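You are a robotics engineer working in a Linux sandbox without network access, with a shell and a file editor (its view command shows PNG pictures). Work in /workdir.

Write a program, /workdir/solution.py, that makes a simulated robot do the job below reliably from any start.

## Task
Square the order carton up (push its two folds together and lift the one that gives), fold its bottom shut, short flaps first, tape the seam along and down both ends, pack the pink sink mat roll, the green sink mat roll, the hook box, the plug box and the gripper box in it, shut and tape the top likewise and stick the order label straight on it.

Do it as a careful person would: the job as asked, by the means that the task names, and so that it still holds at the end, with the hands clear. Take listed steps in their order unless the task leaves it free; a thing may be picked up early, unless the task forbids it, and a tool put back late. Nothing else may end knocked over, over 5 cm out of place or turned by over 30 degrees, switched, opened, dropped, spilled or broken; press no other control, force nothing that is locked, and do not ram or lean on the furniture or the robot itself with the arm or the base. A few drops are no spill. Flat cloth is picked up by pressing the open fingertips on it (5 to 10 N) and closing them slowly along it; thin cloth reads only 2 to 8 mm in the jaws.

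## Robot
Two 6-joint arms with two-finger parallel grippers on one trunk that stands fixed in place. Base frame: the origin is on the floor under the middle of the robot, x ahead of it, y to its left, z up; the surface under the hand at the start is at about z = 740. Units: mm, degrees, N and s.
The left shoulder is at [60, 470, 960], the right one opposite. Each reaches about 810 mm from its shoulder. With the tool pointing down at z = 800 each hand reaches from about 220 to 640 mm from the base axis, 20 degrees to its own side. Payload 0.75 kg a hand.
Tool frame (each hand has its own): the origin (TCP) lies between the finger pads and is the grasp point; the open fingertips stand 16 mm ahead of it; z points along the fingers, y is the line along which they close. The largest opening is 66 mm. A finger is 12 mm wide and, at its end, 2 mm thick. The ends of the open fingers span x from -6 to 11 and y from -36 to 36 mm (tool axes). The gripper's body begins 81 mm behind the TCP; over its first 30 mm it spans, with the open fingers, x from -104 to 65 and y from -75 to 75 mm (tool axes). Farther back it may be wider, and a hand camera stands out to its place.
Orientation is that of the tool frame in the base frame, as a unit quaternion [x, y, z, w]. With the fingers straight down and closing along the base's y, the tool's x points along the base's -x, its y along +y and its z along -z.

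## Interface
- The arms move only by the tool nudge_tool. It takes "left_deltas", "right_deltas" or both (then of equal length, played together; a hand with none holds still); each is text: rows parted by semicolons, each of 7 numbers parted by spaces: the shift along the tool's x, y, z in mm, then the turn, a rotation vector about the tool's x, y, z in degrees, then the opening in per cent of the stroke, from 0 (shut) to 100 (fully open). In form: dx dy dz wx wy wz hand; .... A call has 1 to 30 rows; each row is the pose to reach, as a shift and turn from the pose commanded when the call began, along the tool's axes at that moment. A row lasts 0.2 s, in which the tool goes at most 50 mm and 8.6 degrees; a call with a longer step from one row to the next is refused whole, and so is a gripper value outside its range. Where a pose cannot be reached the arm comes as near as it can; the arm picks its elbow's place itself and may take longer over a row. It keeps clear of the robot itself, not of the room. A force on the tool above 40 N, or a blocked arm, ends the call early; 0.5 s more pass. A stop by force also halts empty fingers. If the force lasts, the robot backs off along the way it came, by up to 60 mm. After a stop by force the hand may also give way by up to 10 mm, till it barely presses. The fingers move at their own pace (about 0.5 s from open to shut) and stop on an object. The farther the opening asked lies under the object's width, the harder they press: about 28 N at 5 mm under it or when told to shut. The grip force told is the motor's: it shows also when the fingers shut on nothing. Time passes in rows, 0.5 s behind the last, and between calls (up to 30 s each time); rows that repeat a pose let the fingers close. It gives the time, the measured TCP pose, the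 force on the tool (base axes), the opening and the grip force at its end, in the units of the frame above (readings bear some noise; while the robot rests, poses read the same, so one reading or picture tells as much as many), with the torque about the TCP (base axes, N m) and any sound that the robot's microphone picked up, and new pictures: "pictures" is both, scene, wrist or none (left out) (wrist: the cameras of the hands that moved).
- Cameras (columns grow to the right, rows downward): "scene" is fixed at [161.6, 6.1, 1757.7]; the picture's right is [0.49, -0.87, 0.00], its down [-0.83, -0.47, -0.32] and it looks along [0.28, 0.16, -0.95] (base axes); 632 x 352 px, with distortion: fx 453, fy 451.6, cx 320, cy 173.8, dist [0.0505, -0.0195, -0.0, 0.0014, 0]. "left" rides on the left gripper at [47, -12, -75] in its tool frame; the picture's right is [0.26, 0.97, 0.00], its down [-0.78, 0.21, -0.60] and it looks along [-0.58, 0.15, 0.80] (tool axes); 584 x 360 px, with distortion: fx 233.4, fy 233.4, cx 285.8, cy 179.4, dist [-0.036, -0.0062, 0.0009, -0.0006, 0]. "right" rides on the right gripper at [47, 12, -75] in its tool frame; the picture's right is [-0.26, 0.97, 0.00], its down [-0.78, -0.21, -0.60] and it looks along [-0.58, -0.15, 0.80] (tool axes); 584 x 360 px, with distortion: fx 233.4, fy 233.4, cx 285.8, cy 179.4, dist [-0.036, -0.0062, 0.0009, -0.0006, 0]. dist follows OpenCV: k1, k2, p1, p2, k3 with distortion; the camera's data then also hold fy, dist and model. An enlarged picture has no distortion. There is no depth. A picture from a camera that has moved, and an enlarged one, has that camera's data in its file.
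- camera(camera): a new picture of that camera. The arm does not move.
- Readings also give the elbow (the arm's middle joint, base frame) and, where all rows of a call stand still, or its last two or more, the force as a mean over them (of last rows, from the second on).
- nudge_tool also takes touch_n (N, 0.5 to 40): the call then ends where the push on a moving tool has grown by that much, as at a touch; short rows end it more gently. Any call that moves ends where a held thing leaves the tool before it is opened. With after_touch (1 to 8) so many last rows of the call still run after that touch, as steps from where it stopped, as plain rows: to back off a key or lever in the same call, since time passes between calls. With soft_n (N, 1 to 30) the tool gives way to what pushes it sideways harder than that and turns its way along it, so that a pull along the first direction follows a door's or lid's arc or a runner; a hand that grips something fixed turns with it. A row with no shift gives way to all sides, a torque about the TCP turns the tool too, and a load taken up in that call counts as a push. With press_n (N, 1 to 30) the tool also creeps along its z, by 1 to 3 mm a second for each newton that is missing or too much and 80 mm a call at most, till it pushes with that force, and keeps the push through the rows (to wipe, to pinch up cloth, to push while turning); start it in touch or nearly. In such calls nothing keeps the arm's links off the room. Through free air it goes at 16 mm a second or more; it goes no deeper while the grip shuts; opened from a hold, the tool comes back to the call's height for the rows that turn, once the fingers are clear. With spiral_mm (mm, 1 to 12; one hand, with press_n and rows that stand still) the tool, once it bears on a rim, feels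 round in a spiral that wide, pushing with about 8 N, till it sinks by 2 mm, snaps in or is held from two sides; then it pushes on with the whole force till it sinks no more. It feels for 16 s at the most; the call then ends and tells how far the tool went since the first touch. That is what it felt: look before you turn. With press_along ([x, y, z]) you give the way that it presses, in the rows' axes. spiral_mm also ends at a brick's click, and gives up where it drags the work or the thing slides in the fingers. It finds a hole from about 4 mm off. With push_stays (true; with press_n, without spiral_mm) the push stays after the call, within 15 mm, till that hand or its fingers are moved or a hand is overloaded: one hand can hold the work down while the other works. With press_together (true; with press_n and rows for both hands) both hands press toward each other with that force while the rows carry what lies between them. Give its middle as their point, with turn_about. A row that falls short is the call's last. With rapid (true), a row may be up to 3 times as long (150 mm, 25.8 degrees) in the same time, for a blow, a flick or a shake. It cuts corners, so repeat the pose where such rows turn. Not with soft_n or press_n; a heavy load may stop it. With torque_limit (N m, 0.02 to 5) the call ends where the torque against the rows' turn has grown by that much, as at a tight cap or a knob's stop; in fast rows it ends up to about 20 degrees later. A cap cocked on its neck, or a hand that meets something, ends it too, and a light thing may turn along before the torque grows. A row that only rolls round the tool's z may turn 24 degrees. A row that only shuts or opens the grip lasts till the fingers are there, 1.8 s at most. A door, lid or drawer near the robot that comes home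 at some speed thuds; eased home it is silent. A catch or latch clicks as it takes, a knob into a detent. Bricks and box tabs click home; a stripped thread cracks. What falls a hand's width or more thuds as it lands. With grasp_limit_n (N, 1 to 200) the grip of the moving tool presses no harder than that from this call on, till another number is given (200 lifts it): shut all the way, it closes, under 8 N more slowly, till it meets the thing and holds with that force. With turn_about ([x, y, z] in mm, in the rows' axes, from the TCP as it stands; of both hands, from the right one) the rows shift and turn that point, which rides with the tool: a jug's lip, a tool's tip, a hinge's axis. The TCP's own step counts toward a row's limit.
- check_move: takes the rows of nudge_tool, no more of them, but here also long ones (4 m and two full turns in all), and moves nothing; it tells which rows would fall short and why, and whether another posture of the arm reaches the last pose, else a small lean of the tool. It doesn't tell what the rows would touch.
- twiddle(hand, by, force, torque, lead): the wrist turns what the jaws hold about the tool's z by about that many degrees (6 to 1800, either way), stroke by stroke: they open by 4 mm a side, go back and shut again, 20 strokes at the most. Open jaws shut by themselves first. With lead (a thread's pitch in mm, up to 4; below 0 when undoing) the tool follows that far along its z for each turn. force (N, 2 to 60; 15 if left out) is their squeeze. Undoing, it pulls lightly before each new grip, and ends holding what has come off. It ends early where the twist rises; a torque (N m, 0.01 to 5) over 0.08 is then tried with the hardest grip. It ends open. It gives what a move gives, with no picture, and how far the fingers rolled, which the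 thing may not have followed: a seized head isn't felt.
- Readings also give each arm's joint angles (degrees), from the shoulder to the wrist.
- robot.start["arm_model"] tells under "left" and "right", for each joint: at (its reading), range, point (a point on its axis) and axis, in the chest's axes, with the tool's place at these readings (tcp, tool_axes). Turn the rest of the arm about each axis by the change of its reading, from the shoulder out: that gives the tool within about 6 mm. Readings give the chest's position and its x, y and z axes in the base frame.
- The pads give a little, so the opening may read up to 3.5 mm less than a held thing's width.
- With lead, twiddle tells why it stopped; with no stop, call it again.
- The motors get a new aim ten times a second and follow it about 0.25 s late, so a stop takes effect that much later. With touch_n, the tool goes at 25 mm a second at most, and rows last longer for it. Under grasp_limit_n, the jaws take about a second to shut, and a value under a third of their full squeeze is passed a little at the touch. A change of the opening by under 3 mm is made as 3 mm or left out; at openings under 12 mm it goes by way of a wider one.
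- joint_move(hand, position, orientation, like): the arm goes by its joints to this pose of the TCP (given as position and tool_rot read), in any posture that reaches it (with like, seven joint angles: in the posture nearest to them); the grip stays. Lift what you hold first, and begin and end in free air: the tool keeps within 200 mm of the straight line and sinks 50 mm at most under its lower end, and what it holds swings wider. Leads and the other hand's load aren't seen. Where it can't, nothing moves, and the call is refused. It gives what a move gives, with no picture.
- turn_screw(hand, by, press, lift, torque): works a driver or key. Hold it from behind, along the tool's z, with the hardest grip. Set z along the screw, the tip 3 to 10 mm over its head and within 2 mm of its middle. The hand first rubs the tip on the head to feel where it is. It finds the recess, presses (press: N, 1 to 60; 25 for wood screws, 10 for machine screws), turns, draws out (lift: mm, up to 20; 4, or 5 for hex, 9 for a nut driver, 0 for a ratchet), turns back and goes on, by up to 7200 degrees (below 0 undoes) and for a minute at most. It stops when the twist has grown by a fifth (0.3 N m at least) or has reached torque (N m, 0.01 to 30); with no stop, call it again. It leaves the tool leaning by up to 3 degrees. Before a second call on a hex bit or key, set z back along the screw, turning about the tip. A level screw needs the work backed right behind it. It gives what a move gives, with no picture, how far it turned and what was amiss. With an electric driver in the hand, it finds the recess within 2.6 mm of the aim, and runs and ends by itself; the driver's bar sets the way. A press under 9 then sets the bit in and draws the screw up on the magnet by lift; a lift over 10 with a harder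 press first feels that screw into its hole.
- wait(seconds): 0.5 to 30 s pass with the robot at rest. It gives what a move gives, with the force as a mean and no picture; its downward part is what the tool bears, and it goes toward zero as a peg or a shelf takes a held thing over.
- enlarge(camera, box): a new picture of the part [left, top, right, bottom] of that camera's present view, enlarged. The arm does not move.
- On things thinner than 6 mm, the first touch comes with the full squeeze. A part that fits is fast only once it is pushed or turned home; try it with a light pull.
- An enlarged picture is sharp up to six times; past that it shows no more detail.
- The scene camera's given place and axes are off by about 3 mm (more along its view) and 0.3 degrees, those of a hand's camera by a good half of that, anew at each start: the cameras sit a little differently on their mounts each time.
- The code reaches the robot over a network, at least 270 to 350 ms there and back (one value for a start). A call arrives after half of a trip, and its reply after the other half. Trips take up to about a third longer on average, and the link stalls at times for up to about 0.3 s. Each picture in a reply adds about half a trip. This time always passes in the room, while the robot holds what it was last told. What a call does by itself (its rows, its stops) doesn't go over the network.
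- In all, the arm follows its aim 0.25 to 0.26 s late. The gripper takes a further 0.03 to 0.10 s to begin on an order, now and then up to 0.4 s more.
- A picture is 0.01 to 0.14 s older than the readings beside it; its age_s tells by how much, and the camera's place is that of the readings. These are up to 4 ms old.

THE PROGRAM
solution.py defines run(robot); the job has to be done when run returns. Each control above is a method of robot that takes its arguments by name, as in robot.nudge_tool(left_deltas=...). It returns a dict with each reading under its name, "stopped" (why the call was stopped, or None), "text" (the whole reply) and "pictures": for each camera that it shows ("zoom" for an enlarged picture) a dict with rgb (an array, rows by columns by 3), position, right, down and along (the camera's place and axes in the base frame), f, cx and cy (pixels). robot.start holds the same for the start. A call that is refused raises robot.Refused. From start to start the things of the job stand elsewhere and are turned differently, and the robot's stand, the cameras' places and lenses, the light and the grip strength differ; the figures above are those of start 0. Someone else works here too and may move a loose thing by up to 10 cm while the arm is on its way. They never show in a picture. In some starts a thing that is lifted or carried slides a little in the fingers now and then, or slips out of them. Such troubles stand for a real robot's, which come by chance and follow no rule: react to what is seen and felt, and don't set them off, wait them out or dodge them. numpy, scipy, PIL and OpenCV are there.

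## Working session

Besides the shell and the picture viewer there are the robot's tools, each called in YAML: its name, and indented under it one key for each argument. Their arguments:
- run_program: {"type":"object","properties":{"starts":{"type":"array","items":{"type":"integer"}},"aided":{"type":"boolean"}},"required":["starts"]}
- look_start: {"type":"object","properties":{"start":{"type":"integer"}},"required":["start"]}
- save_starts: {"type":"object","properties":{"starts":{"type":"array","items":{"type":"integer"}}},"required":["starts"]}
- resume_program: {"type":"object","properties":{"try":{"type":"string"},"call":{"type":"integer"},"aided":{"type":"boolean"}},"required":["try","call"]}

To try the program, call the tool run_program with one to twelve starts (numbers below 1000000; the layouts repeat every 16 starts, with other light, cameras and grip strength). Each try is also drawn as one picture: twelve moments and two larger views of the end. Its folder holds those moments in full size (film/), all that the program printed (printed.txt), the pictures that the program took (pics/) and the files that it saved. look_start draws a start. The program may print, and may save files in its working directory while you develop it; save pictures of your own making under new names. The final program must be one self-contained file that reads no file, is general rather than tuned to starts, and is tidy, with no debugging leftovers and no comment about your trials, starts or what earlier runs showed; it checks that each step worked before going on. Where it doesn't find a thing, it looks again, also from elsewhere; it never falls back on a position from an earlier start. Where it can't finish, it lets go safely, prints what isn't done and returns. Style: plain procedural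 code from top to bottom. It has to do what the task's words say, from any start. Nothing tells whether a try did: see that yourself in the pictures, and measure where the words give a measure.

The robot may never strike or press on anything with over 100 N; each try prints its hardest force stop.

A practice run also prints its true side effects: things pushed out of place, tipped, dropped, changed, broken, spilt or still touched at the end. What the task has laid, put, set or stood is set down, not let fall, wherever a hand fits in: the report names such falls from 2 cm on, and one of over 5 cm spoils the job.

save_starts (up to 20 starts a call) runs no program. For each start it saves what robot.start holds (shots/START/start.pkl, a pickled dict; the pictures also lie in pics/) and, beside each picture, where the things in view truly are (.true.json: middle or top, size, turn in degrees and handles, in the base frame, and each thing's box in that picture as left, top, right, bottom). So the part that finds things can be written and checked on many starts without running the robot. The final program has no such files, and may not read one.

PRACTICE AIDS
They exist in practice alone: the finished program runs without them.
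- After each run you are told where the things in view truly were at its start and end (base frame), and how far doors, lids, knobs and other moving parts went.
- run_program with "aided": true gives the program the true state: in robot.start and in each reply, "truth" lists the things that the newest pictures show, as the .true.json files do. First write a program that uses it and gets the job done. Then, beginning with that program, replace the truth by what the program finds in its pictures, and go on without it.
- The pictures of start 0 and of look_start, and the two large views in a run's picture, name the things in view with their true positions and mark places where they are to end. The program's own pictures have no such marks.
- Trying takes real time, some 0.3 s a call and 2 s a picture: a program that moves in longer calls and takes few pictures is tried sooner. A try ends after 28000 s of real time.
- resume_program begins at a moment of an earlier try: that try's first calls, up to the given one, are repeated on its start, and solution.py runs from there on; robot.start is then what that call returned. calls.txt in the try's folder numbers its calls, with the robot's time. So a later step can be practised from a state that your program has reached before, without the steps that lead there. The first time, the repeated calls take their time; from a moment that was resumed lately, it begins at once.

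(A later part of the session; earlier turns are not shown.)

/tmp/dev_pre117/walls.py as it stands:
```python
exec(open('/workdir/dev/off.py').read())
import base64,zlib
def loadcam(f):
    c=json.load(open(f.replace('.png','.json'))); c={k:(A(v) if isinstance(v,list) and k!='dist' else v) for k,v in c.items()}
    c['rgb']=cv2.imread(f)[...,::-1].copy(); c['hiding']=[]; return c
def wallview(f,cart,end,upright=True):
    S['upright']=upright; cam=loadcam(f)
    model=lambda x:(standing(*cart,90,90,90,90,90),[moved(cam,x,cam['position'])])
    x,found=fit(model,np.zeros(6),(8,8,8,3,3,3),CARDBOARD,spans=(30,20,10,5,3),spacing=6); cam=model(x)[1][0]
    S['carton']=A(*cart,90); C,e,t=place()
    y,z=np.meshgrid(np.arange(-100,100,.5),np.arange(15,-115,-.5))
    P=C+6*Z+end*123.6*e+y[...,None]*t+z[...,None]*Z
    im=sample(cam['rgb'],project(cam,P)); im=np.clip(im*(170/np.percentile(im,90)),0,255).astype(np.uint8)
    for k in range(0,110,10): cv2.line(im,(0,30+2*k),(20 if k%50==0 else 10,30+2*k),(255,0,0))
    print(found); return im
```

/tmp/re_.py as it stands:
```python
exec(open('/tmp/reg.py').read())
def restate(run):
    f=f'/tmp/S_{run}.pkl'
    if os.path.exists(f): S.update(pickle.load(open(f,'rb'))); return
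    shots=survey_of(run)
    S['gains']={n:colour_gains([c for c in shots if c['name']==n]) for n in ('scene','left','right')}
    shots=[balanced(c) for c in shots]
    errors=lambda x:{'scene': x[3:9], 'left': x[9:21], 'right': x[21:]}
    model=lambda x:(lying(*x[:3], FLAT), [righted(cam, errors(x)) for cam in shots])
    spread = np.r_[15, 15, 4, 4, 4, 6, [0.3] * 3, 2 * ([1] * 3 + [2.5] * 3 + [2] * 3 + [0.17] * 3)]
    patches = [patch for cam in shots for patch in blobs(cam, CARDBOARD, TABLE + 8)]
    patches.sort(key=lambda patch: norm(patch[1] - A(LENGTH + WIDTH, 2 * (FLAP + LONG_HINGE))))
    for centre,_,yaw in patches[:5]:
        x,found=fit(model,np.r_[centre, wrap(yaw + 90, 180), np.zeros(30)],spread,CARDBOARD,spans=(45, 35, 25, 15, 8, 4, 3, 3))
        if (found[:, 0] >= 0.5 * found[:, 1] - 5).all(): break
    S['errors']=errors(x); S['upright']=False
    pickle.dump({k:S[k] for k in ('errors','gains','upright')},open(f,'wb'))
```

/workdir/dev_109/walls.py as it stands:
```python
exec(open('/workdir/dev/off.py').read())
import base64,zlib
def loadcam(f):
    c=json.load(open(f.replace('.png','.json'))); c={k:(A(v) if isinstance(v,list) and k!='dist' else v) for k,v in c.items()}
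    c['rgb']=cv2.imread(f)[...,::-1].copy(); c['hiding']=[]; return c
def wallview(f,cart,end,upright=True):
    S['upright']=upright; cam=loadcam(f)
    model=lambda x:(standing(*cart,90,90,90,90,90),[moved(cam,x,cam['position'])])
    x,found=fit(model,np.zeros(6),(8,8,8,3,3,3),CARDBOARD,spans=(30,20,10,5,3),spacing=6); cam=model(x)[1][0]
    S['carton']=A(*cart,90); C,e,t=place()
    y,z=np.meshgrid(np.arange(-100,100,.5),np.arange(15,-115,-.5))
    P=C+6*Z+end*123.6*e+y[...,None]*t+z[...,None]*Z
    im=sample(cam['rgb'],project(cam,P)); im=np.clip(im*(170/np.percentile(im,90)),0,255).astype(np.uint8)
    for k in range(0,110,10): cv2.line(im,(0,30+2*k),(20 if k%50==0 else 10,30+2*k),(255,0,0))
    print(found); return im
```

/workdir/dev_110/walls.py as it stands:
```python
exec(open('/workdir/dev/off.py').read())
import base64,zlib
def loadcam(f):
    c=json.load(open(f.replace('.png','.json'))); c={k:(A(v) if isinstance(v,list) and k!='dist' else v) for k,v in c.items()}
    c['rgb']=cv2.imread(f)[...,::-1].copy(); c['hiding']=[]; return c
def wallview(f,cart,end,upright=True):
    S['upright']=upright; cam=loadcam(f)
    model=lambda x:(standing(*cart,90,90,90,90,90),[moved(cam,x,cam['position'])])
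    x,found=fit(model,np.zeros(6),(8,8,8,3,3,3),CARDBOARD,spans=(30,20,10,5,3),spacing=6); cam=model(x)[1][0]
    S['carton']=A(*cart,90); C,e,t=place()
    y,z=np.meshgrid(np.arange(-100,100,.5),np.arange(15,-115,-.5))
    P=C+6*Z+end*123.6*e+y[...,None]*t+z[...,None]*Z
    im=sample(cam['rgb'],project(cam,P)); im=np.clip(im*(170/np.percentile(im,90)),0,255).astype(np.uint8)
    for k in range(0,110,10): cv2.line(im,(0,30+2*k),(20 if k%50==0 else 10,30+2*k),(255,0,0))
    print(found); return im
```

View /workdir/runs/119_start151/film.png

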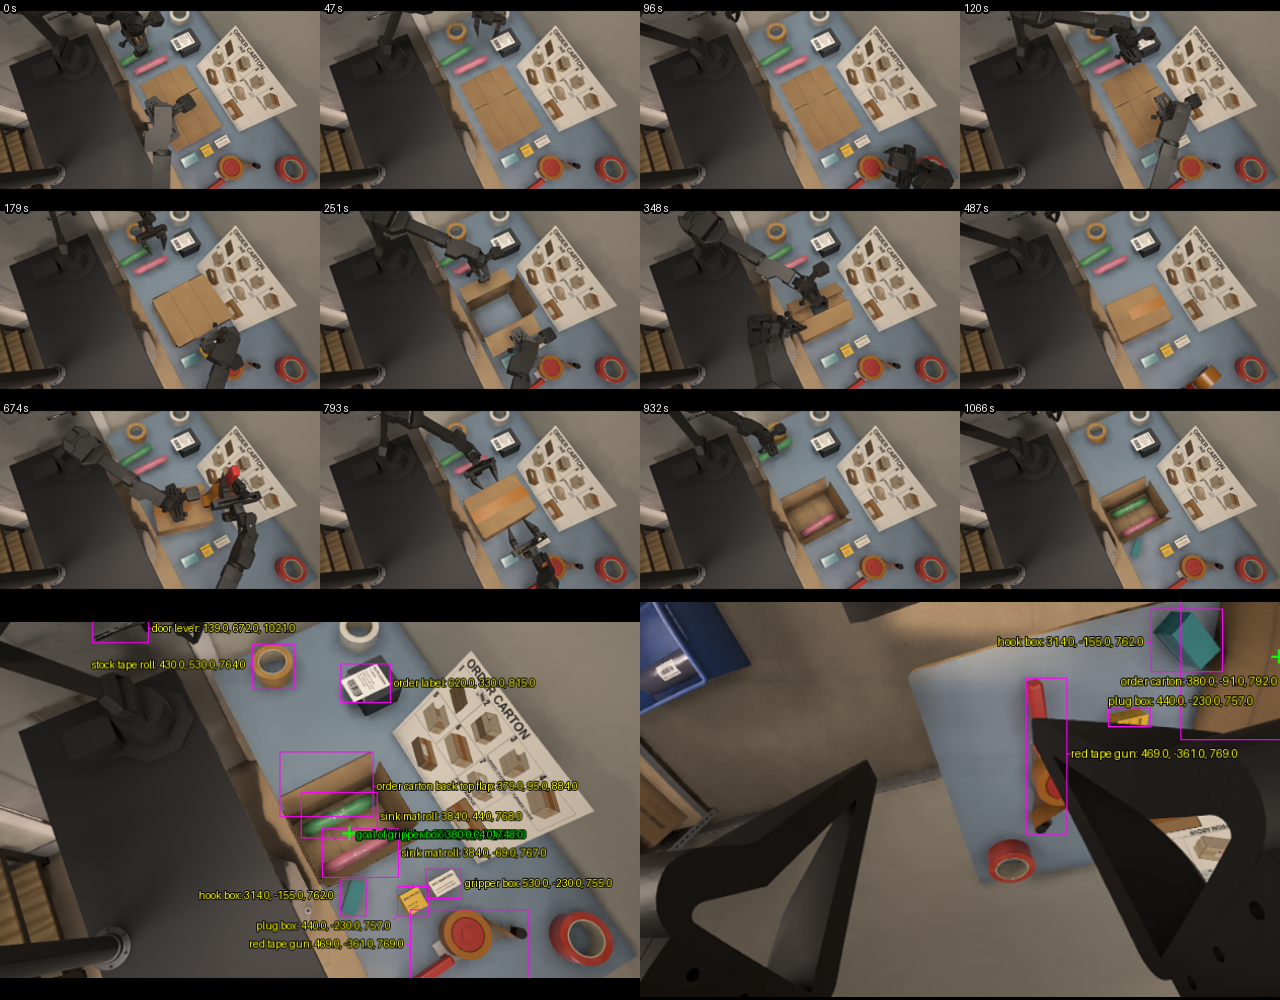

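```bash
cd /workdir && cat dev/things.py dev/pack.py
```

```text
# ---------------------------------------------------------------- the goods, the tape gun and the label

GUN_HUB, GUN_HANDLE = A(-105.5, 60, 27), A(-227, 33, 0)  # from the roller, as the gun lies

# For each thing: a colour, and the size and middle height of what shows in it (of the gun, its hub).
# The boxes and the gun are looked for on the right, the rolls and the label on the left.
THINGS = {
    'pink sink mat roll': (tinted(-6, 20, 0.15, 0.62), A(200, 37.5, 37.5), 20),
    'green sink mat roll': (tinted(114, 34, 0.13), A(200, 37.5, 37.5), 20),
    'hook box': (tinted(174, 19, 0.14), A(80, 45, 35), 17.5),
    'plug box': (tinted(47, 11, 0.33), A(50, 50, 35), 17.5),
    'gripper box': (pale, A(70, 40, 30), 15),
    'tape gun': (tinted(3, 11, 0.4), A(71, 71, 1), 56),
    'gun handle': (tinted(3, 11, 0.4), A(126, 30, 22), 25),
    'label': (pale, A(114, 76, 1), 74.5),
}


def drum(centre, axes, diameter, length):
    """A cylinder along the third axis, as a prism of six blocks."""
    return [solid(centre, axes @ turn(Z, a), diameter * 0.99, diameter * 0.265, length) for a in range(0, 180, 30)]


def shape(name, x, y, yaw):
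    _, size, height = THINGS[name]
    centre, axes = A(x, y, TABLE + height), turn(Z, yaw)
    if name == 'tape gun':
        return drum(centre, axes, *size[1:]) + [solid(centre + axes @ (GUN_HANDLE - GUN_HUB), axes, 126, 22, 30)]
    if 'roll' in name:
        return drum(centre, axes @ frame(X, Z), size[1], size[0])
    return [solid(centre, axes, *size)]


def candidates(name, cam, high=None):
    """Where this picture has patches of the thing's colour and about its size, the likeliest first."""
    tint, size, height = THINGS[name]
    side, out = 1 if 'roll' in name or name == 'label' else -1, []
    patches = blobs(cam, tint, TABLE + (high or height))
    for centre, sides, yaw in sorted(patches, key=lambda patch: norm(patch[1] - size[:2] - size[2] / 4)):
        fitting = (sides > 0.4 * size[:2]).all() and (sides < size[:2] + 12 + 1.8 * size[2]).all()
        on_its_side = 220 < centre[0] < 800 and -80 < side * centre[1] < 600
        if fitting and on_its_side and all(norm(centre - other[:2]) > 15 for other in out):
            out.append(A(*centre, yaw))
    return out[:4]


def recognise(name, cam, guess, turns=(0,), least=0.55):
    """The thing's place (x, y, yaw), if this share of its outline fits the picture near the guess."""
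    cam = {**cam, 'hiding': cam['hiding'] + S['panels']}
    fits = [fit(lambda x: (shape(name, *x), [cam]), guess + A(0, 0, more), (15, 15, 15), THINGS[name][0],
                spans=(25, 15, 8, 4, 3), spacing=6) for more in turns]
    place, ((found, shown),) = max(fits, key=lambda f: f[1][0, 0])
    T('recognise', name, cam['name'], f1(place), found, shown, SEEN(name, cam, guess, turns))
    return place if found > max(15, least * shown) else None


def search(name, cam, least=0.6):
    turns = range(0, 360, 20) if name == 'tape gun' else (0, -10, 10) if 'roll' in name else range(0, 180, 30)
    for guess in candidates(name, cam):
        radius = 200 if name == 'tape gun' else 120
        close = view('scene', A(*guess[:2], TABLE + 30), radius) if cam['name'] == 'scene' else cam
        place = recognise(name, close, guess, turns, least)
        if place is not None:
            return place
    return None


def views(hand):
    """Pictures of a hand's side of the table, as far as asked for: the scene camera's, then the hand's own."""
    side = SIDE[hand]
    yield view('scene', A(450, 330 * side, TABLE), 330)
    for x, y, heading in ((420, 300, -80), (290, 300, 0), (440, 200, 60), (500, 330, 0), (350, 330, -110)):
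        go(hand, up(at(hand), max(0, 990 - at(hand)[0][2])))
        go(hand, *swing(hand, (A(x, side * y, 990), turn(Z, side * heading) @ DOWN)), hold=2)
        yield view(hand)
    park(hand)


def find(name, hand):
    """Look for a thing from place after place, and a second time with lower demands."""
    for least in (0.6, 0.45):
        for cam in views(hand):
            place = search(name, cam, least)
            if place is not None:
                return place
    raise Trouble(f'the {name} was not found')


def hover(name, hand, over):
    """Bring the hand down to over(place, rise), looking at the thing on the way; begin anew if it has moved."""
    def sighted():
        for camera in ('scene', hand) if name == 'label' else (hand, 'scene'):
            cam = view(hand) if camera == hand else view('scene', A(*place[:2], TABLE + 50), 120)
            seen = recognise(name, cam, place, least=least)
            if seen is not None:
                return seen
        return None

    place = find(name, hand)
    for least in (0.55, 0.55, 0.45, 0.4):
        for rise in (120, 45):
            go(hand, *swing(hand, over(place, rise)), step=40, fix=1)
            seen = sighted()
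            T('note', 'hover', rise, WHERE(name))
            if seen is None or norm(seen - place) > 12:
                break
            place = seen
        else:
            return place
        go(hand, over(place, 120))
        place = seen if seen is not None else search(name, view(hand))
        if place is None:
            park(hand)
            place = find(name, hand)
    raise Trouble(f'the {name} could not be made out from close by')


# ---------------------------------------------------------------- turning over and packing

PACKING_SPOT = A(378, 5, 0)

# For each article: the hand, its place in the carton, the grasp along its length, and the hand's tilt to the robot.
GOODS = {
    'pink sink mat roll': ('left', (0, -26), 0, 10),
    'green sink mat roll': ('left', (0, 26), -15, 10),
    'hook box': ('right', (68, 0), -22, 25),
    'plug box': ('right', (-5, 0), 0, 10),
    'gripper box': ('right', (-71, 0), 18, -7),
}
HAND_CORNERS = A([[0, 80, -73], [0, -80, -73], [-110, 0, -90], [72, 0, -73],
                  [-55, 40, -82], [-55, -40, -82], [36, 40, -73], [36, -40, -73]])


def turn_over():
    """Clamp the carton between the fingertips of both hands and roll it onto its taped bottom, in two quarter turns."""
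    def clamp(centre, angle, tilt=0, off=0):
        M = turn(Z, yaw * max(0, 1 - angle / 90)) @ turn(Y, -angle)
        return {h: tip(centre + SIDE[h] * (WIDTH / 2 + BOARD + 1 + off) * M[:, 1],
                       M @ turn(X, SIDE[h] * tilt) @ frame(-SIDE[h] * Y, Z), 100) for h in HANDS}

    def carry(*clamps, **how):
        move(**{h: [c[h] for c in clamps] for h in HANDS}, **how)

    def press(newtons):
        for h in HANDS:
            bear(h, SIDE[h] * newtons * Y, 16 * Z)

    def quarter(start, angle, end, tilt):
        for firmest in (10, 12, 14):
            carry(clamp(start, angle, off=9), step=20, fix=2)
            for newtons in np.linspace(1, firmest, 4):
                press(newtons)
                carry(clamp(start, angle), step=4, hold=1, give=0)
            T('clamp', round(norm(pose('left')[0] - pose('right')[0])), pic=True)
            carry(clamp(A(*start[:2], TABLE + 235), angle), step=12, give=0)
            T('lifted', round(norm(pose('left')[0] - pose('right')[0])), pic=True)
            if norm(pose('left')[0] - pose('right')[0]) > WIDTH + 28:
                break
            press(0)
            carry(clamp(A(*start[:2], TABLE + 235), angle, off=30), clamp(start, angle, off=30), step=15)
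        else:
            raise Trouble('the carton slips from between the hands')
        carry(*[clamp(A(*end[:2], TABLE + 235), angle + a) for a in range(10, 91, 10)], deg=5, give=0)
        T('rolled', round(norm(pose('left')[0] - pose('right')[0])), pic=True)
        carry(clamp(end + 25 * Z, angle + 90, tilt / 2), step=12, give=6, free=Y)
        T('above', pic=True)
        carry(clamp(end - 3 * Z, angle + 90, tilt), step=4, hold=1, give=0)
        T('down', pic=True)
        press(0)
        carry(clamp(end, angle + 90, tilt, 12), step=4, give=0)

    C, e, _ = look([90] * 4)
    yaw, start = S['carton'][2], C + 20 * e - 28 * Z
    middle, end = A(*start[:2], TABLE + 144), PACKING_SPOT + A(-20, 0, TABLE + 87)
    move(step=45, **{h: swing(h, w) for h, w in clamp(start + 110 * Z, 0, 10, 40).items()})
    quarter(start, 0, middle, 0)
    quarter(middle + 53 * X, 90, end, -16)
    carry(clamp(end + 40 * Z, 180, -25, 35), clamp(end + 150 * Z, 180, -25, 50), step=20)
    park(*HANDS)
    S['upright'], S['carton'] = True, A(*PACKING_SPOT[:2], 0, 90)
    look([0] * 4)


def height(name):
    _, size, middle = THINGS[name]
    return middle + size[2] / 2


def holding(name, centre, axes, *opening):
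    """The hand's pose for an article with this middle and these axes."""
    _, _, along, tilt = GOODS[name]
    high = 7 if 'roll' in name else height(name) / 2 - 3
    return (centre + axes @ A(along, 0, high), axes @ turn(Y, -tilt) @ DOWN, *opening)


def best_grasp(name, place, rise=0):
    """The way to take an article that keeps the hand off the carton's flaps; `rise` lifts it along its approach."""
    hand, size = GOODS[name][0], THINGS[name][1]
    side, options = SIDE[hand], []
    for more in (0, 90, 180, 270) if size[0] == size[1] else (0, 180):
        for lean in (0, 10, 20, 30):
            axes = turn(X, -side * lean) @ turn(Z, place[2] + more)
            p, R = holding(name, A(*place[:2], TABLE + height(name) / 2), axes)
            corners = p + HAND_CORNERS @ R.T
            in_flaps = (A(170, 125) - abs(corners[:, :2] - S['carton'][:2])).min(1).max()
            awkward = sum(strain(hand, q, R) + 5 * shortfall(hand, q, R) for q in (p, p + 120 * axes[:, 2]))
            cost = 2 * max(0, in_flaps) + 2 * max(0, corners[:, 0].max() - 690) + lean / 2 + awkward
            options.append((cost, p + rise * axes[:, 2], R))
    return (*min(options, key=lambda option: option[0])[1:], min(100, (size[1] + 22) / 0.66))


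def pick(name):
    hand = GOODS[name][0]
    place = hover(name, hand, lambda place, rise: best_grasp(name, place, rise))
    go(hand, best_grasp(name, place), step=10, fix=1)
    grip(hand, 0, grasp_limit_n=12)
    wait(1)
    T('gripped', name, pic=True, hands=hand)
    return go(hand, (*best_grasp(name, place, 60)[:2], 0), step=15, hold=1, give=0) and width(hand) > 20


def stow(name):
    """Set the held article down in the carton."""
    def inside(y, z, lean):
        return holding(name, A(*C[:2], TABLE + z) + x * e + y * t, turn(e, lean) @ turn(Z, S['carton'][2]))

    hand, (x, y), _, _ = GOODS[name]
    C, e, t = place()
    floor, lean = 2 * BOARD + height(name) / 2, y / 2
    way = [inside(15 * SIDE[hand], 230, -15 * SIDE[hand]), inside(0.2 * y, 130, 0.2 * lean),
           inside(0.7 * y, floor + 35, 0.8 * lean)]
    held = (go(hand, up(at(hand), TABLE + 255 - at(hand)[0][2])) and go(hand, *swing(hand, way[0]), fix=1)
            and go(hand, *way[1:], step=15, fix=1)
            and go(hand, inside(y, floor + 6, lean), inside(y, floor - 2, lean), step=6, hold=1, give=0))
    T('stowed', name, held, pic=True, hands=hand)
    grip(hand, min(100, (THINGS[name][1][1] + 9) / 0.66))
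    if held and 'roll' in name:
        # Open the fingers beside the roll, to roll it to the wall and leave a lane for the boxes.
        low = tip(A(*C[:2], TABLE + 20), frame(0.18 * e - Z, -e), 0)
        go(hand, back(at(hand), 38), step=12, give=0)
        go(hand, up(low, 42), hold=2, fix=1)
        go(hand, low, *[(*low[:2], opening) for opening in range(10, 101, 10)], step=10, give=0)
        T('parted', pic=True, hands='left')
        go(hand, up(at(hand, 60), 5), way[1], way[0], step=15, give=0)
    elif held:
        go(hand, back(at(hand), 30), *way[::-1], step=15, give=0)


def look_inside(hand):
    C, e, _ = place()
    go(hand, up(at(hand), max(0, TABLE + 245 - at(hand)[0][2])))
    go(hand, *swing(hand, (A(*C[:2], TABLE + 245) - 70 * e, turn(e, -10 * SIDE[hand]) @ DOWN, 100)), hold=2)
    return view(hand)


def showing(name, cam):
    """How much of the article's colour shows inside the carton, as a share of its size."""
    tint, size, _ = THINGS[name]
    C, e, t = place()
    x, y = np.mgrid[-114:115:3, -78:79:3]
    level = A(*C[:2], TABLE + height(name)) + x[..., None] * e + y[..., None] * t
    return sample(tint(cam['rgb']).astype(np.float32), project(cam, level)).sum() * 9 / size[:2].prod()


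def pack():
    flare(PACKING_SPOT)
    cam = None
    for name, (hand, *_) in GOODS.items():
        before = showing(name, cam) if cam else 0
        for _ in range(5):
            if pick(name):
                stow(name)
                cam = look_inside(hand)
                T('note', 'packed', name, round(before, 2), round(showing(name, cam), 2))
            grip(hand, max(S['opening'][hand], 50), grasp_limit_n=200)
            park(hand)
            look((0, 0, -18, -18))
            if cam and showing(name, cam) > before + 0.3:
                break
        else:
            raise Trouble(f'the {name} could not be packed')
        ck(name[:4])
        T('note', [(k, i0(v['centre'])) for v in S['robot'].truth for k in [v['name'][:4]] if k in ('sink','hook','plug','grip') and abs(v['centre'][1]) < 150])
```

View /tmp/ends.png

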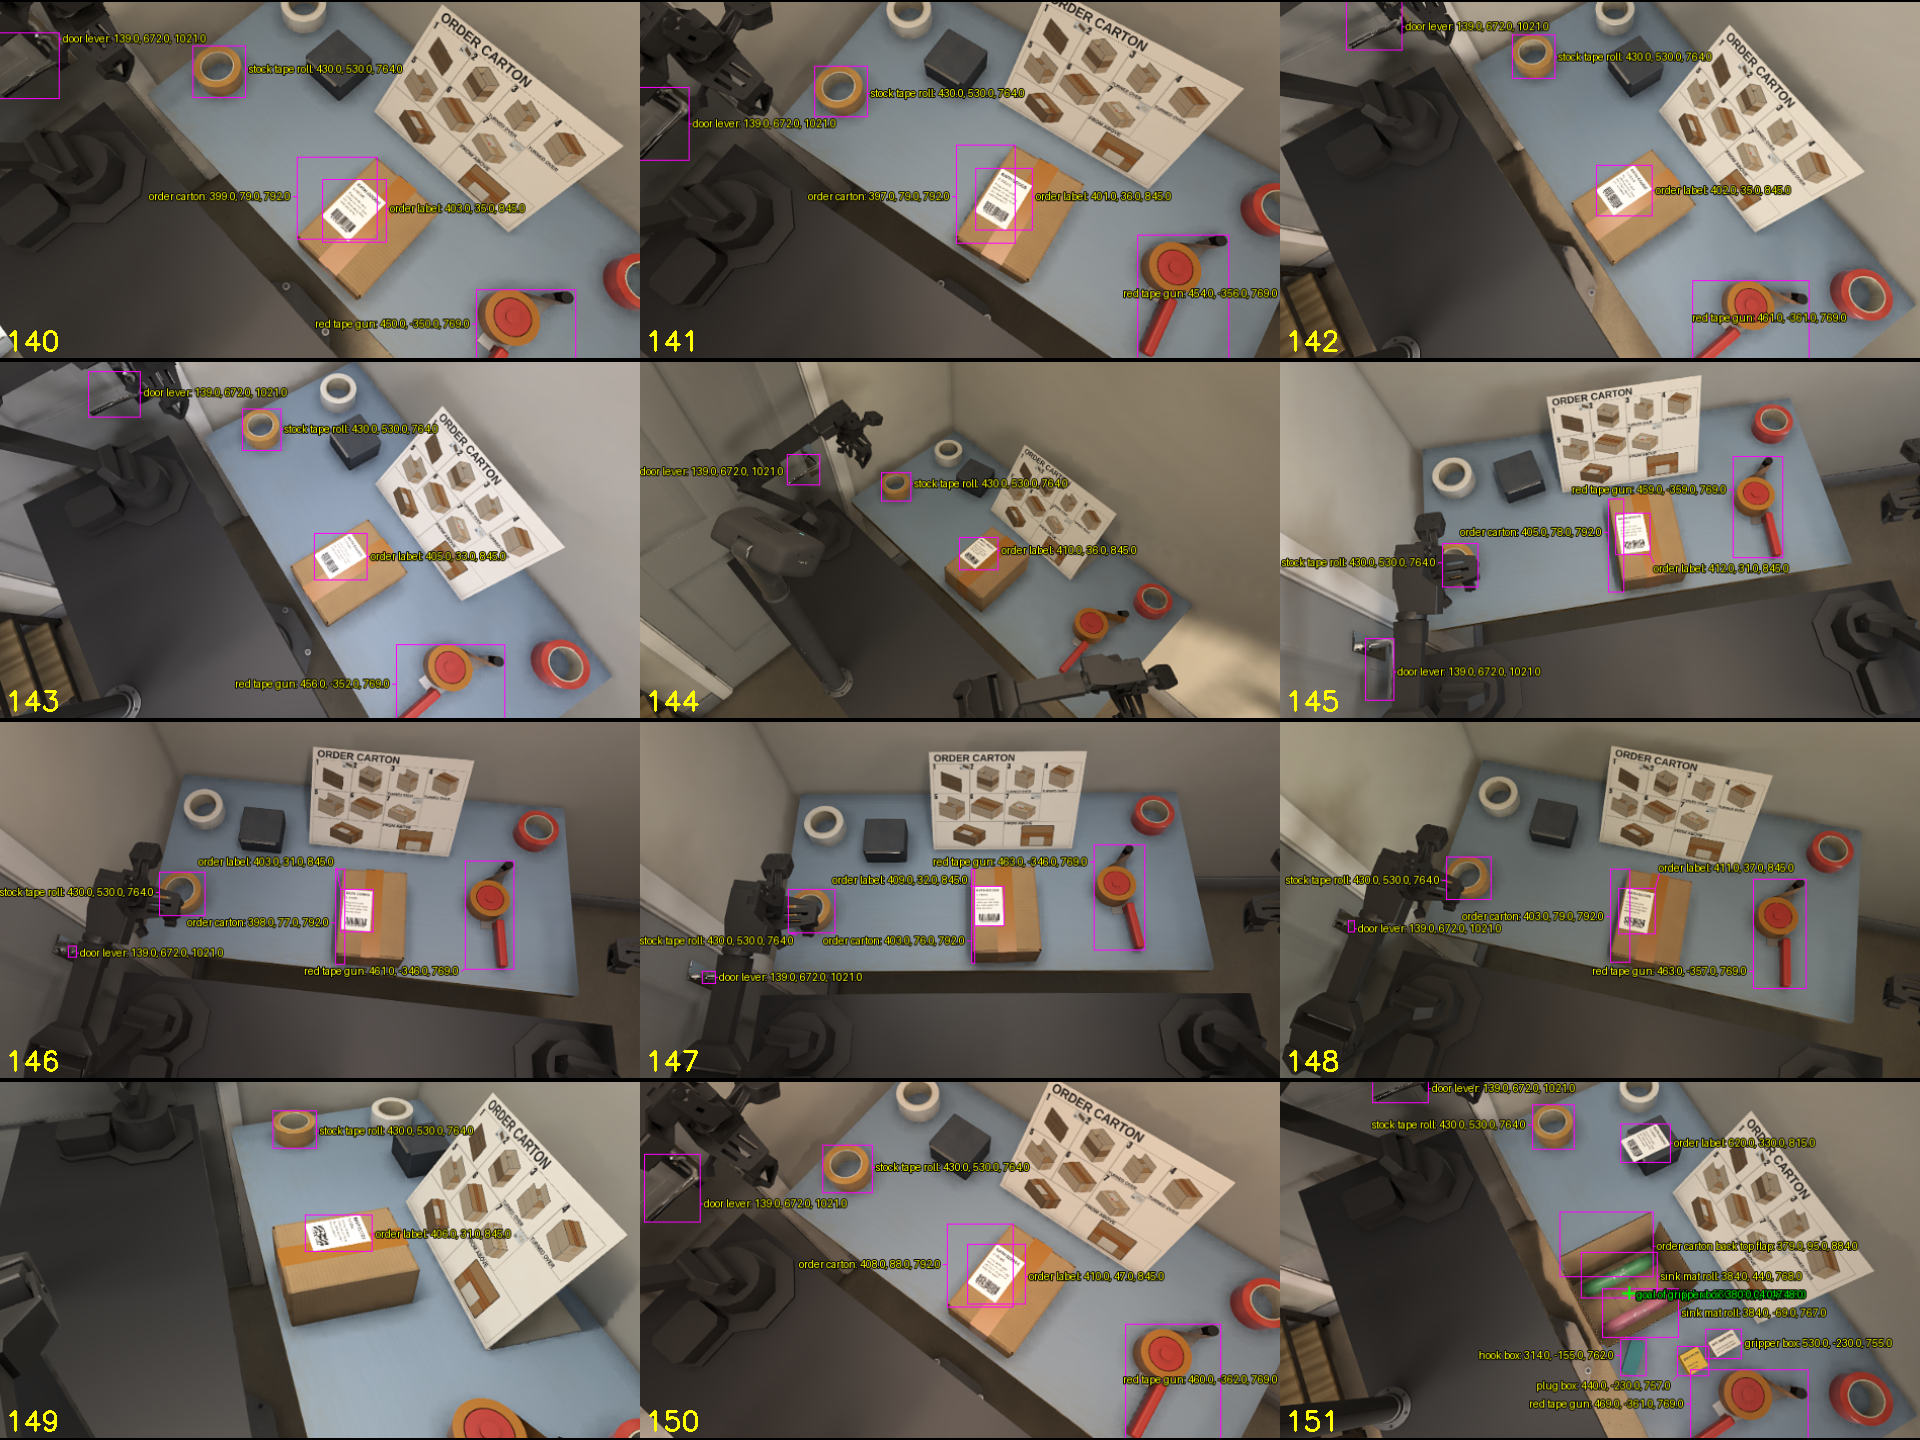

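View /tmp/walls1.png

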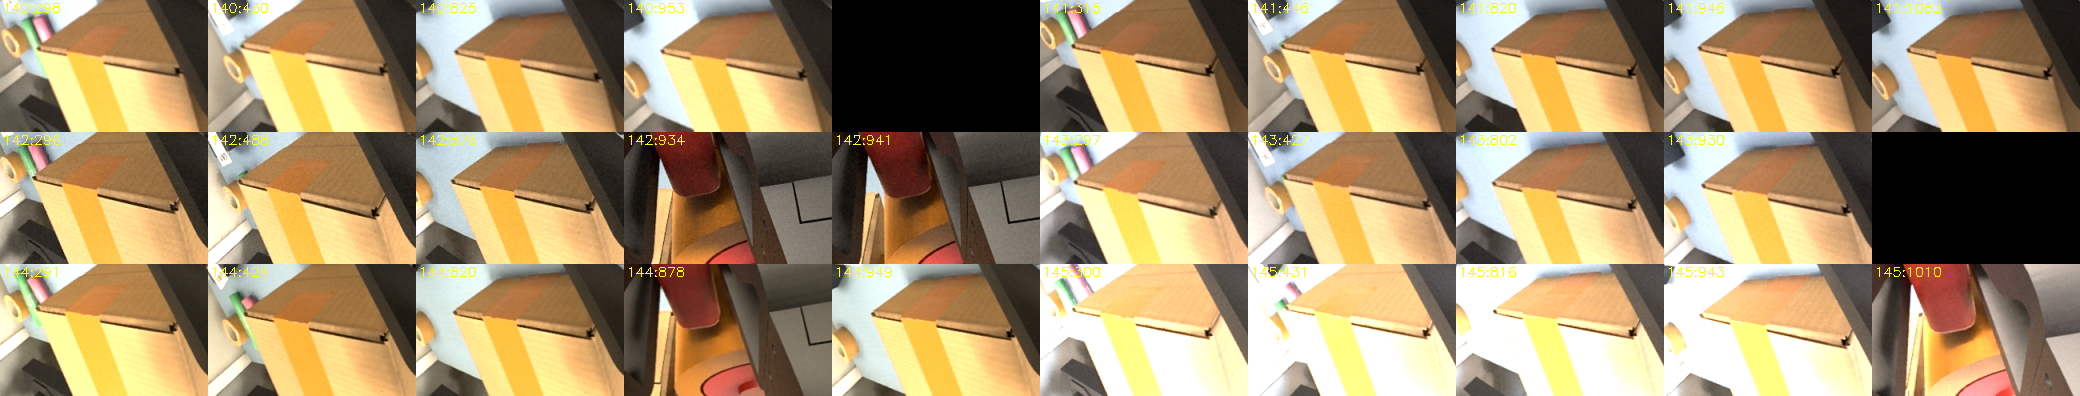

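View /tmp/walls.png

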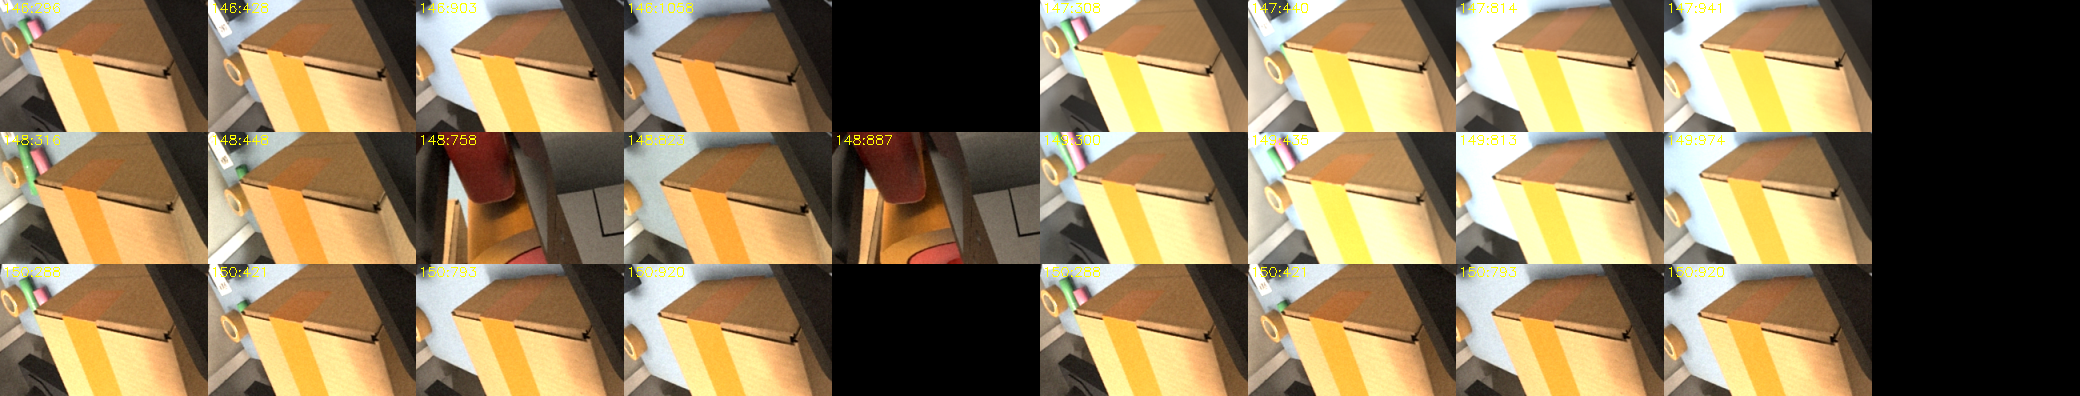

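```bash
cd /workdir && sed -n 495,548p runs/119_start151/calls.txt | tr '\n' ';'; echo; ls runs/119_start151/pics/*.png | tail -32 | xargs -n1 basename | tr '\n' ' '; ls runs/119_start151 runs/119_start151/film; cat mont.py; cat mkres.py
```

```text
495 934.4 s nudge_tool;496 939.8 s nudge_tool;497 940.9 s nudge_tool;498 944.1 s nudge_tool;499 945.1 s nudge_tool;500 947.7 s nudge_tool;501 949.1 s nudge_tool;502 950.8 s nudge_tool;503 952.7 s nudge_tool;504 956.7 s nudge_tool;505 960.6 s nudge_tool;506 961.6 s nudge_tool;507 963.4 s nudge_tool;508 963.7 s camera;509 965.1 s nudge_tool;510 966.1 s nudge_tool;511 970.2 s nudge_tool;512 970.5 s enlarge;513 971.1 s enlarge;514 971.6 s enlarge;515 976.6 s nudge_tool;516 977.6 s nudge_tool;517 977.9 s camera;518 979.9 s nudge_tool;519 980.2 s camera;520 982.2 s nudge_tool;521 984.6 s nudge_tool;522 986.5 s wait;523 988.3 s nudge_tool;524 990.8 s nudge_tool;525 991.8 s nudge_tool;526 993.4 s nudge_tool;527 994.5 s nudge_tool;528 998.0 s nudge_tool;529 998.3 s camera;530 999.7 s nudge_tool;531 1000.7 s nudge_tool;532 1005.2 s nudge_tool;533 1005.5 s enlarge;534 1006.1 s enlarge;535 1006.7 s enlarge;536 1008.0 s nudge_tool;537 1013.7 s nudge_tool;538 1014.0 s camera;539 1015.4 s nudge_tool;540 1019.4 s nudge_tool;541 1019.7 s camera;542 1022.7 s nudge_tool;543 1023.7 s nudge_tool;544 1024.0 s camera;545 1026.0 s nudge_tool;546 1027.1 s nudge_tool;547 1027.3 s camera;548 1027.8 s enlarge;
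534_zoom.png 535_zoom.png 538_left.png 540_left.png 559_left.png 563_zoom.png 564_zoom.png 565_zoom.png 568_right.png 570_right.png 581_right.png 585_zoom.png 586_zoom.png 587_zoom.png 590_right.png 593_right.png 596_right.png 599_right.png 600_zoom.png 602_right.png 605_right.png 608_right.png 609_zoom.png 611_right.png 613_right.png 616_right.png 617_zoom.png 619_right.png 622_right.png 624_right.png 625_zoom.png 627_right.png runs/119_start151:
calls.txt
film
film.png
pics
printed.txt
solution.py

runs/119_start151/film:
00_0s.png
01_47s.png
02_96s.png
03_120s.png
04_179s.png
05_251s.png
06_348s.png
07_487s.png
08_674s.png
09_793s.png
10_932s.png
11_1066s.png
import sys
from PIL import Image, ImageDraw
def mont(files,out,cols=2,scale=1.0):
    ims=[Image.open(f).convert('RGB') for f in files]
    ims=[i.resize((int(i.width*scale),int(i.height*scale)),Image.LANCZOS) for i in ims]
    w=max(i.width for i in ims);h=max(i.height for i in ims)
    rows=(len(ims)+cols-1)//cols
    W=Image.new('RGB',(w*cols,h*rows))
    for k,i in enumerate(ims):
        ImageDraw.Draw(i).text((2,2),files[k].split('/')[-1],fill=(255,255,0))
        W.paste(i,((k%cols)*w,(k//cols)*h))
    W.save(out)
if __name__=='__main__':
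    mont(sys.argv[4:],sys.argv[1],int(sys.argv[2]),float(sys.argv[3]))
# usage: python3 mkres.py RUN test.py  -> solution.py = tidy program + restored state + test(robot)
import sys,json,subprocess
run,test=sys.argv[1:3]
subprocess.run('python3 mk.py /tmp/tidy.py >/dev/null',shell=True,cwd='/workdir')
exec(open('/tmp/re_.py').read())
restate(run)
lens=json.load(open(f'/workdir/runs/{run}/pics/000_scene.json'))
shape_=cv2.imread(f'/workdir/runs/{run}/pics/000_scene.png').shape
s=open('/tmp/tidy.py').read()+'''

def run(robot):
    np.set_printoptions(precision=1, suppress=True, linewidth=200)
    S.update({'robot': robot, 'heard': [], 'upright': False, 'gun drift': np.zeros(3), 'panels': []})
    S['reply'] = robot.start if 'left_position' in robot.start else robot.wait(seconds=0.5)
    S['shoulder'] = {'left': A(60, 470, 960), 'right': A(60, -470, 960)}
    S['errors'] = {k: A(v) for k, v in %r.items()}
    S['gains'] = {k: A(v) for k, v in %r.items()}
    S['lens'] = {**with_arrays(%r), 'rgb': np.zeros(%r)}
    for key in ('heading', 'trim', 'push'):
        S[key] = {h: np.zeros(6) for h in HANDS}
    S['loads'] = {'left': {}, 'right': {}}
    S['opening'] = {h: 100 if width(h) > 60 else 0 for h in HANDS}
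    S['aim'] = {h: pose(h) for h in HANDS}
    test(robot)


def retell():
    S['told'] = {h: shifted(at(h), lead(h, *at(h), S['heading'][h])) for h in HANDS}


'''%({k:v.round(3).tolist() for k,v in S['errors'].items()},{k:np.round(v,3).tolist() for k,v in S['gains'].items()},lens,shape_)+open(test).read()
open('/workdir/solution.py','w').write(s)
```

```bash
cd /workdir && cat /tmp/walls.py; P=runs/119_start151/pics; python3 mont.py /tmp/m.png 3 0.8 $P/570_right.png $P/581_right.png $P/586_zoom.png $P/590_right.png $P/593_right.png $P/596_right.png $P/599_right.png $P/602_right.png $P/605_right.png; cat /tmp/re_.py; cat dev/final.py; grep -n "THINGS" dev/*.py | grep -v "^dev/things\|^dev/pack" | cut -c1-170
```

```text
import sys,cv2,numpy as np,glob,json,os
run=sys.argv[1]; ks=sys.argv[2:]
rows=[]
for k in ks:
    fs=sorted(glob.glob(f'runs/{run}_start{k}/pics/*_right.json'),key=lambda f:int(os.path.basename(f).split('_')[0]))
    ims=[]
    for f in fs:
        j=json.load(open(f)); p=j['position']; a=j['along']
        if p[0]>550 and -240<p[1]<-100 and abs(a[0])<0.25 and a[1]>0.7 and -0.7<a[2]<-0.48 and p[2]<1060:
            im=cv2.imread(f[:-5]+'.png')
            if im[20:80,240:300].mean((0,1))[1]<60: continue
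            im=np.clip(im[195:360,215:475]*1.7,0,255).astype(np.uint8)
            im=cv2.resize(im,None,fx=0.8,fy=0.8,interpolation=cv2.INTER_AREA)
            cv2.putText(im,k+':'+os.path.basename(f).split('_')[0],(2,12),0,0.45,(0,255,255),1)
            ims.append(im)
    print(k,len(ims))
    rows.append(ims)
rows=[(r+[np.zeros_like(rows[0][0])]*5)[:5] for r in rows]; rows=[rows[i]+rows[i+1] for i in range(0,len(rows),2)]
n=max(map(len,rows))
out=np.vstack([np.hstack(r+[np.zeros_like(rows[0][0])]*(n-len(r))) for r in rows])
cv2.imwrite('/tmp/walls.png',out)
exec(open('/tmp/reg.py').read())
def restate(run):
    f=f'/tmp/S_{run}.pkl'
    if os.path.exists(f): S.update(pickle.load(open(f,'rb'))); return
    shots=survey_of(run)
    S['gains']={n:colour_gains([c for c in shots if c['name']==n]) for n in ('scene','left','right')}
    shots=[balanced(c) for c in shots]
    errors=lambda x:{'scene': x[3:9], 'left': x[9:21], 'right': x[21:]}
    model=lambda x:(lying(*x[:3], FLAT), [righted(cam, errors(x)) for cam in shots])
    spread = np.r_[15, 15, 4, 4, 4, 6, [0.3] * 3, 2 * ([1] * 3 + [2.5] * 3 + [2] * 3 + [0.17] * 3)]
    patches = [patch for cam in shots for patch in blobs(cam, CARDBOARD, TABLE + 8)]
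    patches.sort(key=lambda patch: norm(patch[1] - A(LENGTH + WIDTH, 2 * (FLAP + LONG_HINGE))))
    for centre,_,yaw in patches[:5]:
        x,found=fit(model,np.r_[centre, wrap(yaw + 90, 180), np.zeros(30)],spread,CARDBOARD,spans=(45, 35, 25, 15, 8, 4, 3, 3))
        if (found[:, 0] >= 0.5 * found[:, 1] - 5).all(): break
    S['errors']=errors(x); S['upright']=False
    pickle.dump({k:S[k] for k in ('errors','gains','upright')},open(f,'wb'))


# ---------------------------------------------------------------- the job

def seal():
    """Shut the upper end, short flaps first, and tape it."""
    spread()
    shut_short()
    hold_short()
    shut_long()
    tape()


def let_go():
    """Put the tape gun back if it is held, open the fingers and lift both hands clear."""
    S['loads']['left'].clear()
    withdraw('left')
    leave_gun()
    S['loads']['right'].clear()
    withdraw('right')


def run(robot):
    begin(robot)
    steps = [('find the carton', calibrate), ('square the carton up', square_up), ('stand it bottom up', stand_up),
             ('shut and tape the bottom', seal), ('turn the carton over', turn_over), ('pack the goods', pack),
             ('shut and tape the top', seal), ('stick the label on', stick_label)]
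    for k, (name, step) in enumerate(steps):
        try:
            step()
        except (Trouble, robot.Refused) as trouble:
            print(f'Stopped, as {trouble}. Not done: ' + '; '.join(left for left, _ in steps[k:]) + '.')
            with contextlib.suppress(Trouble, robot.Refused):
                let_go()
            return
        print(f'Done: {name}.')
dev/label.py:5:LABEL = THINGS['label'][1]
dev/open_up.py:33:    for name in list(THINGS)[:5]:
dev/tape.py:40:    return tinted(29, 11, 0.58)(rgb) | THINGS['tape gun'][0](rgb)
dev/tape_near.py:38:        return tinted(29, 11, 0.55)(rgb) | THINGS['tape gun'][0](rgb)
dev/v6.py:13:    for name,k in zip(THINGS,(3,3,2,2,2,1,4)):
```

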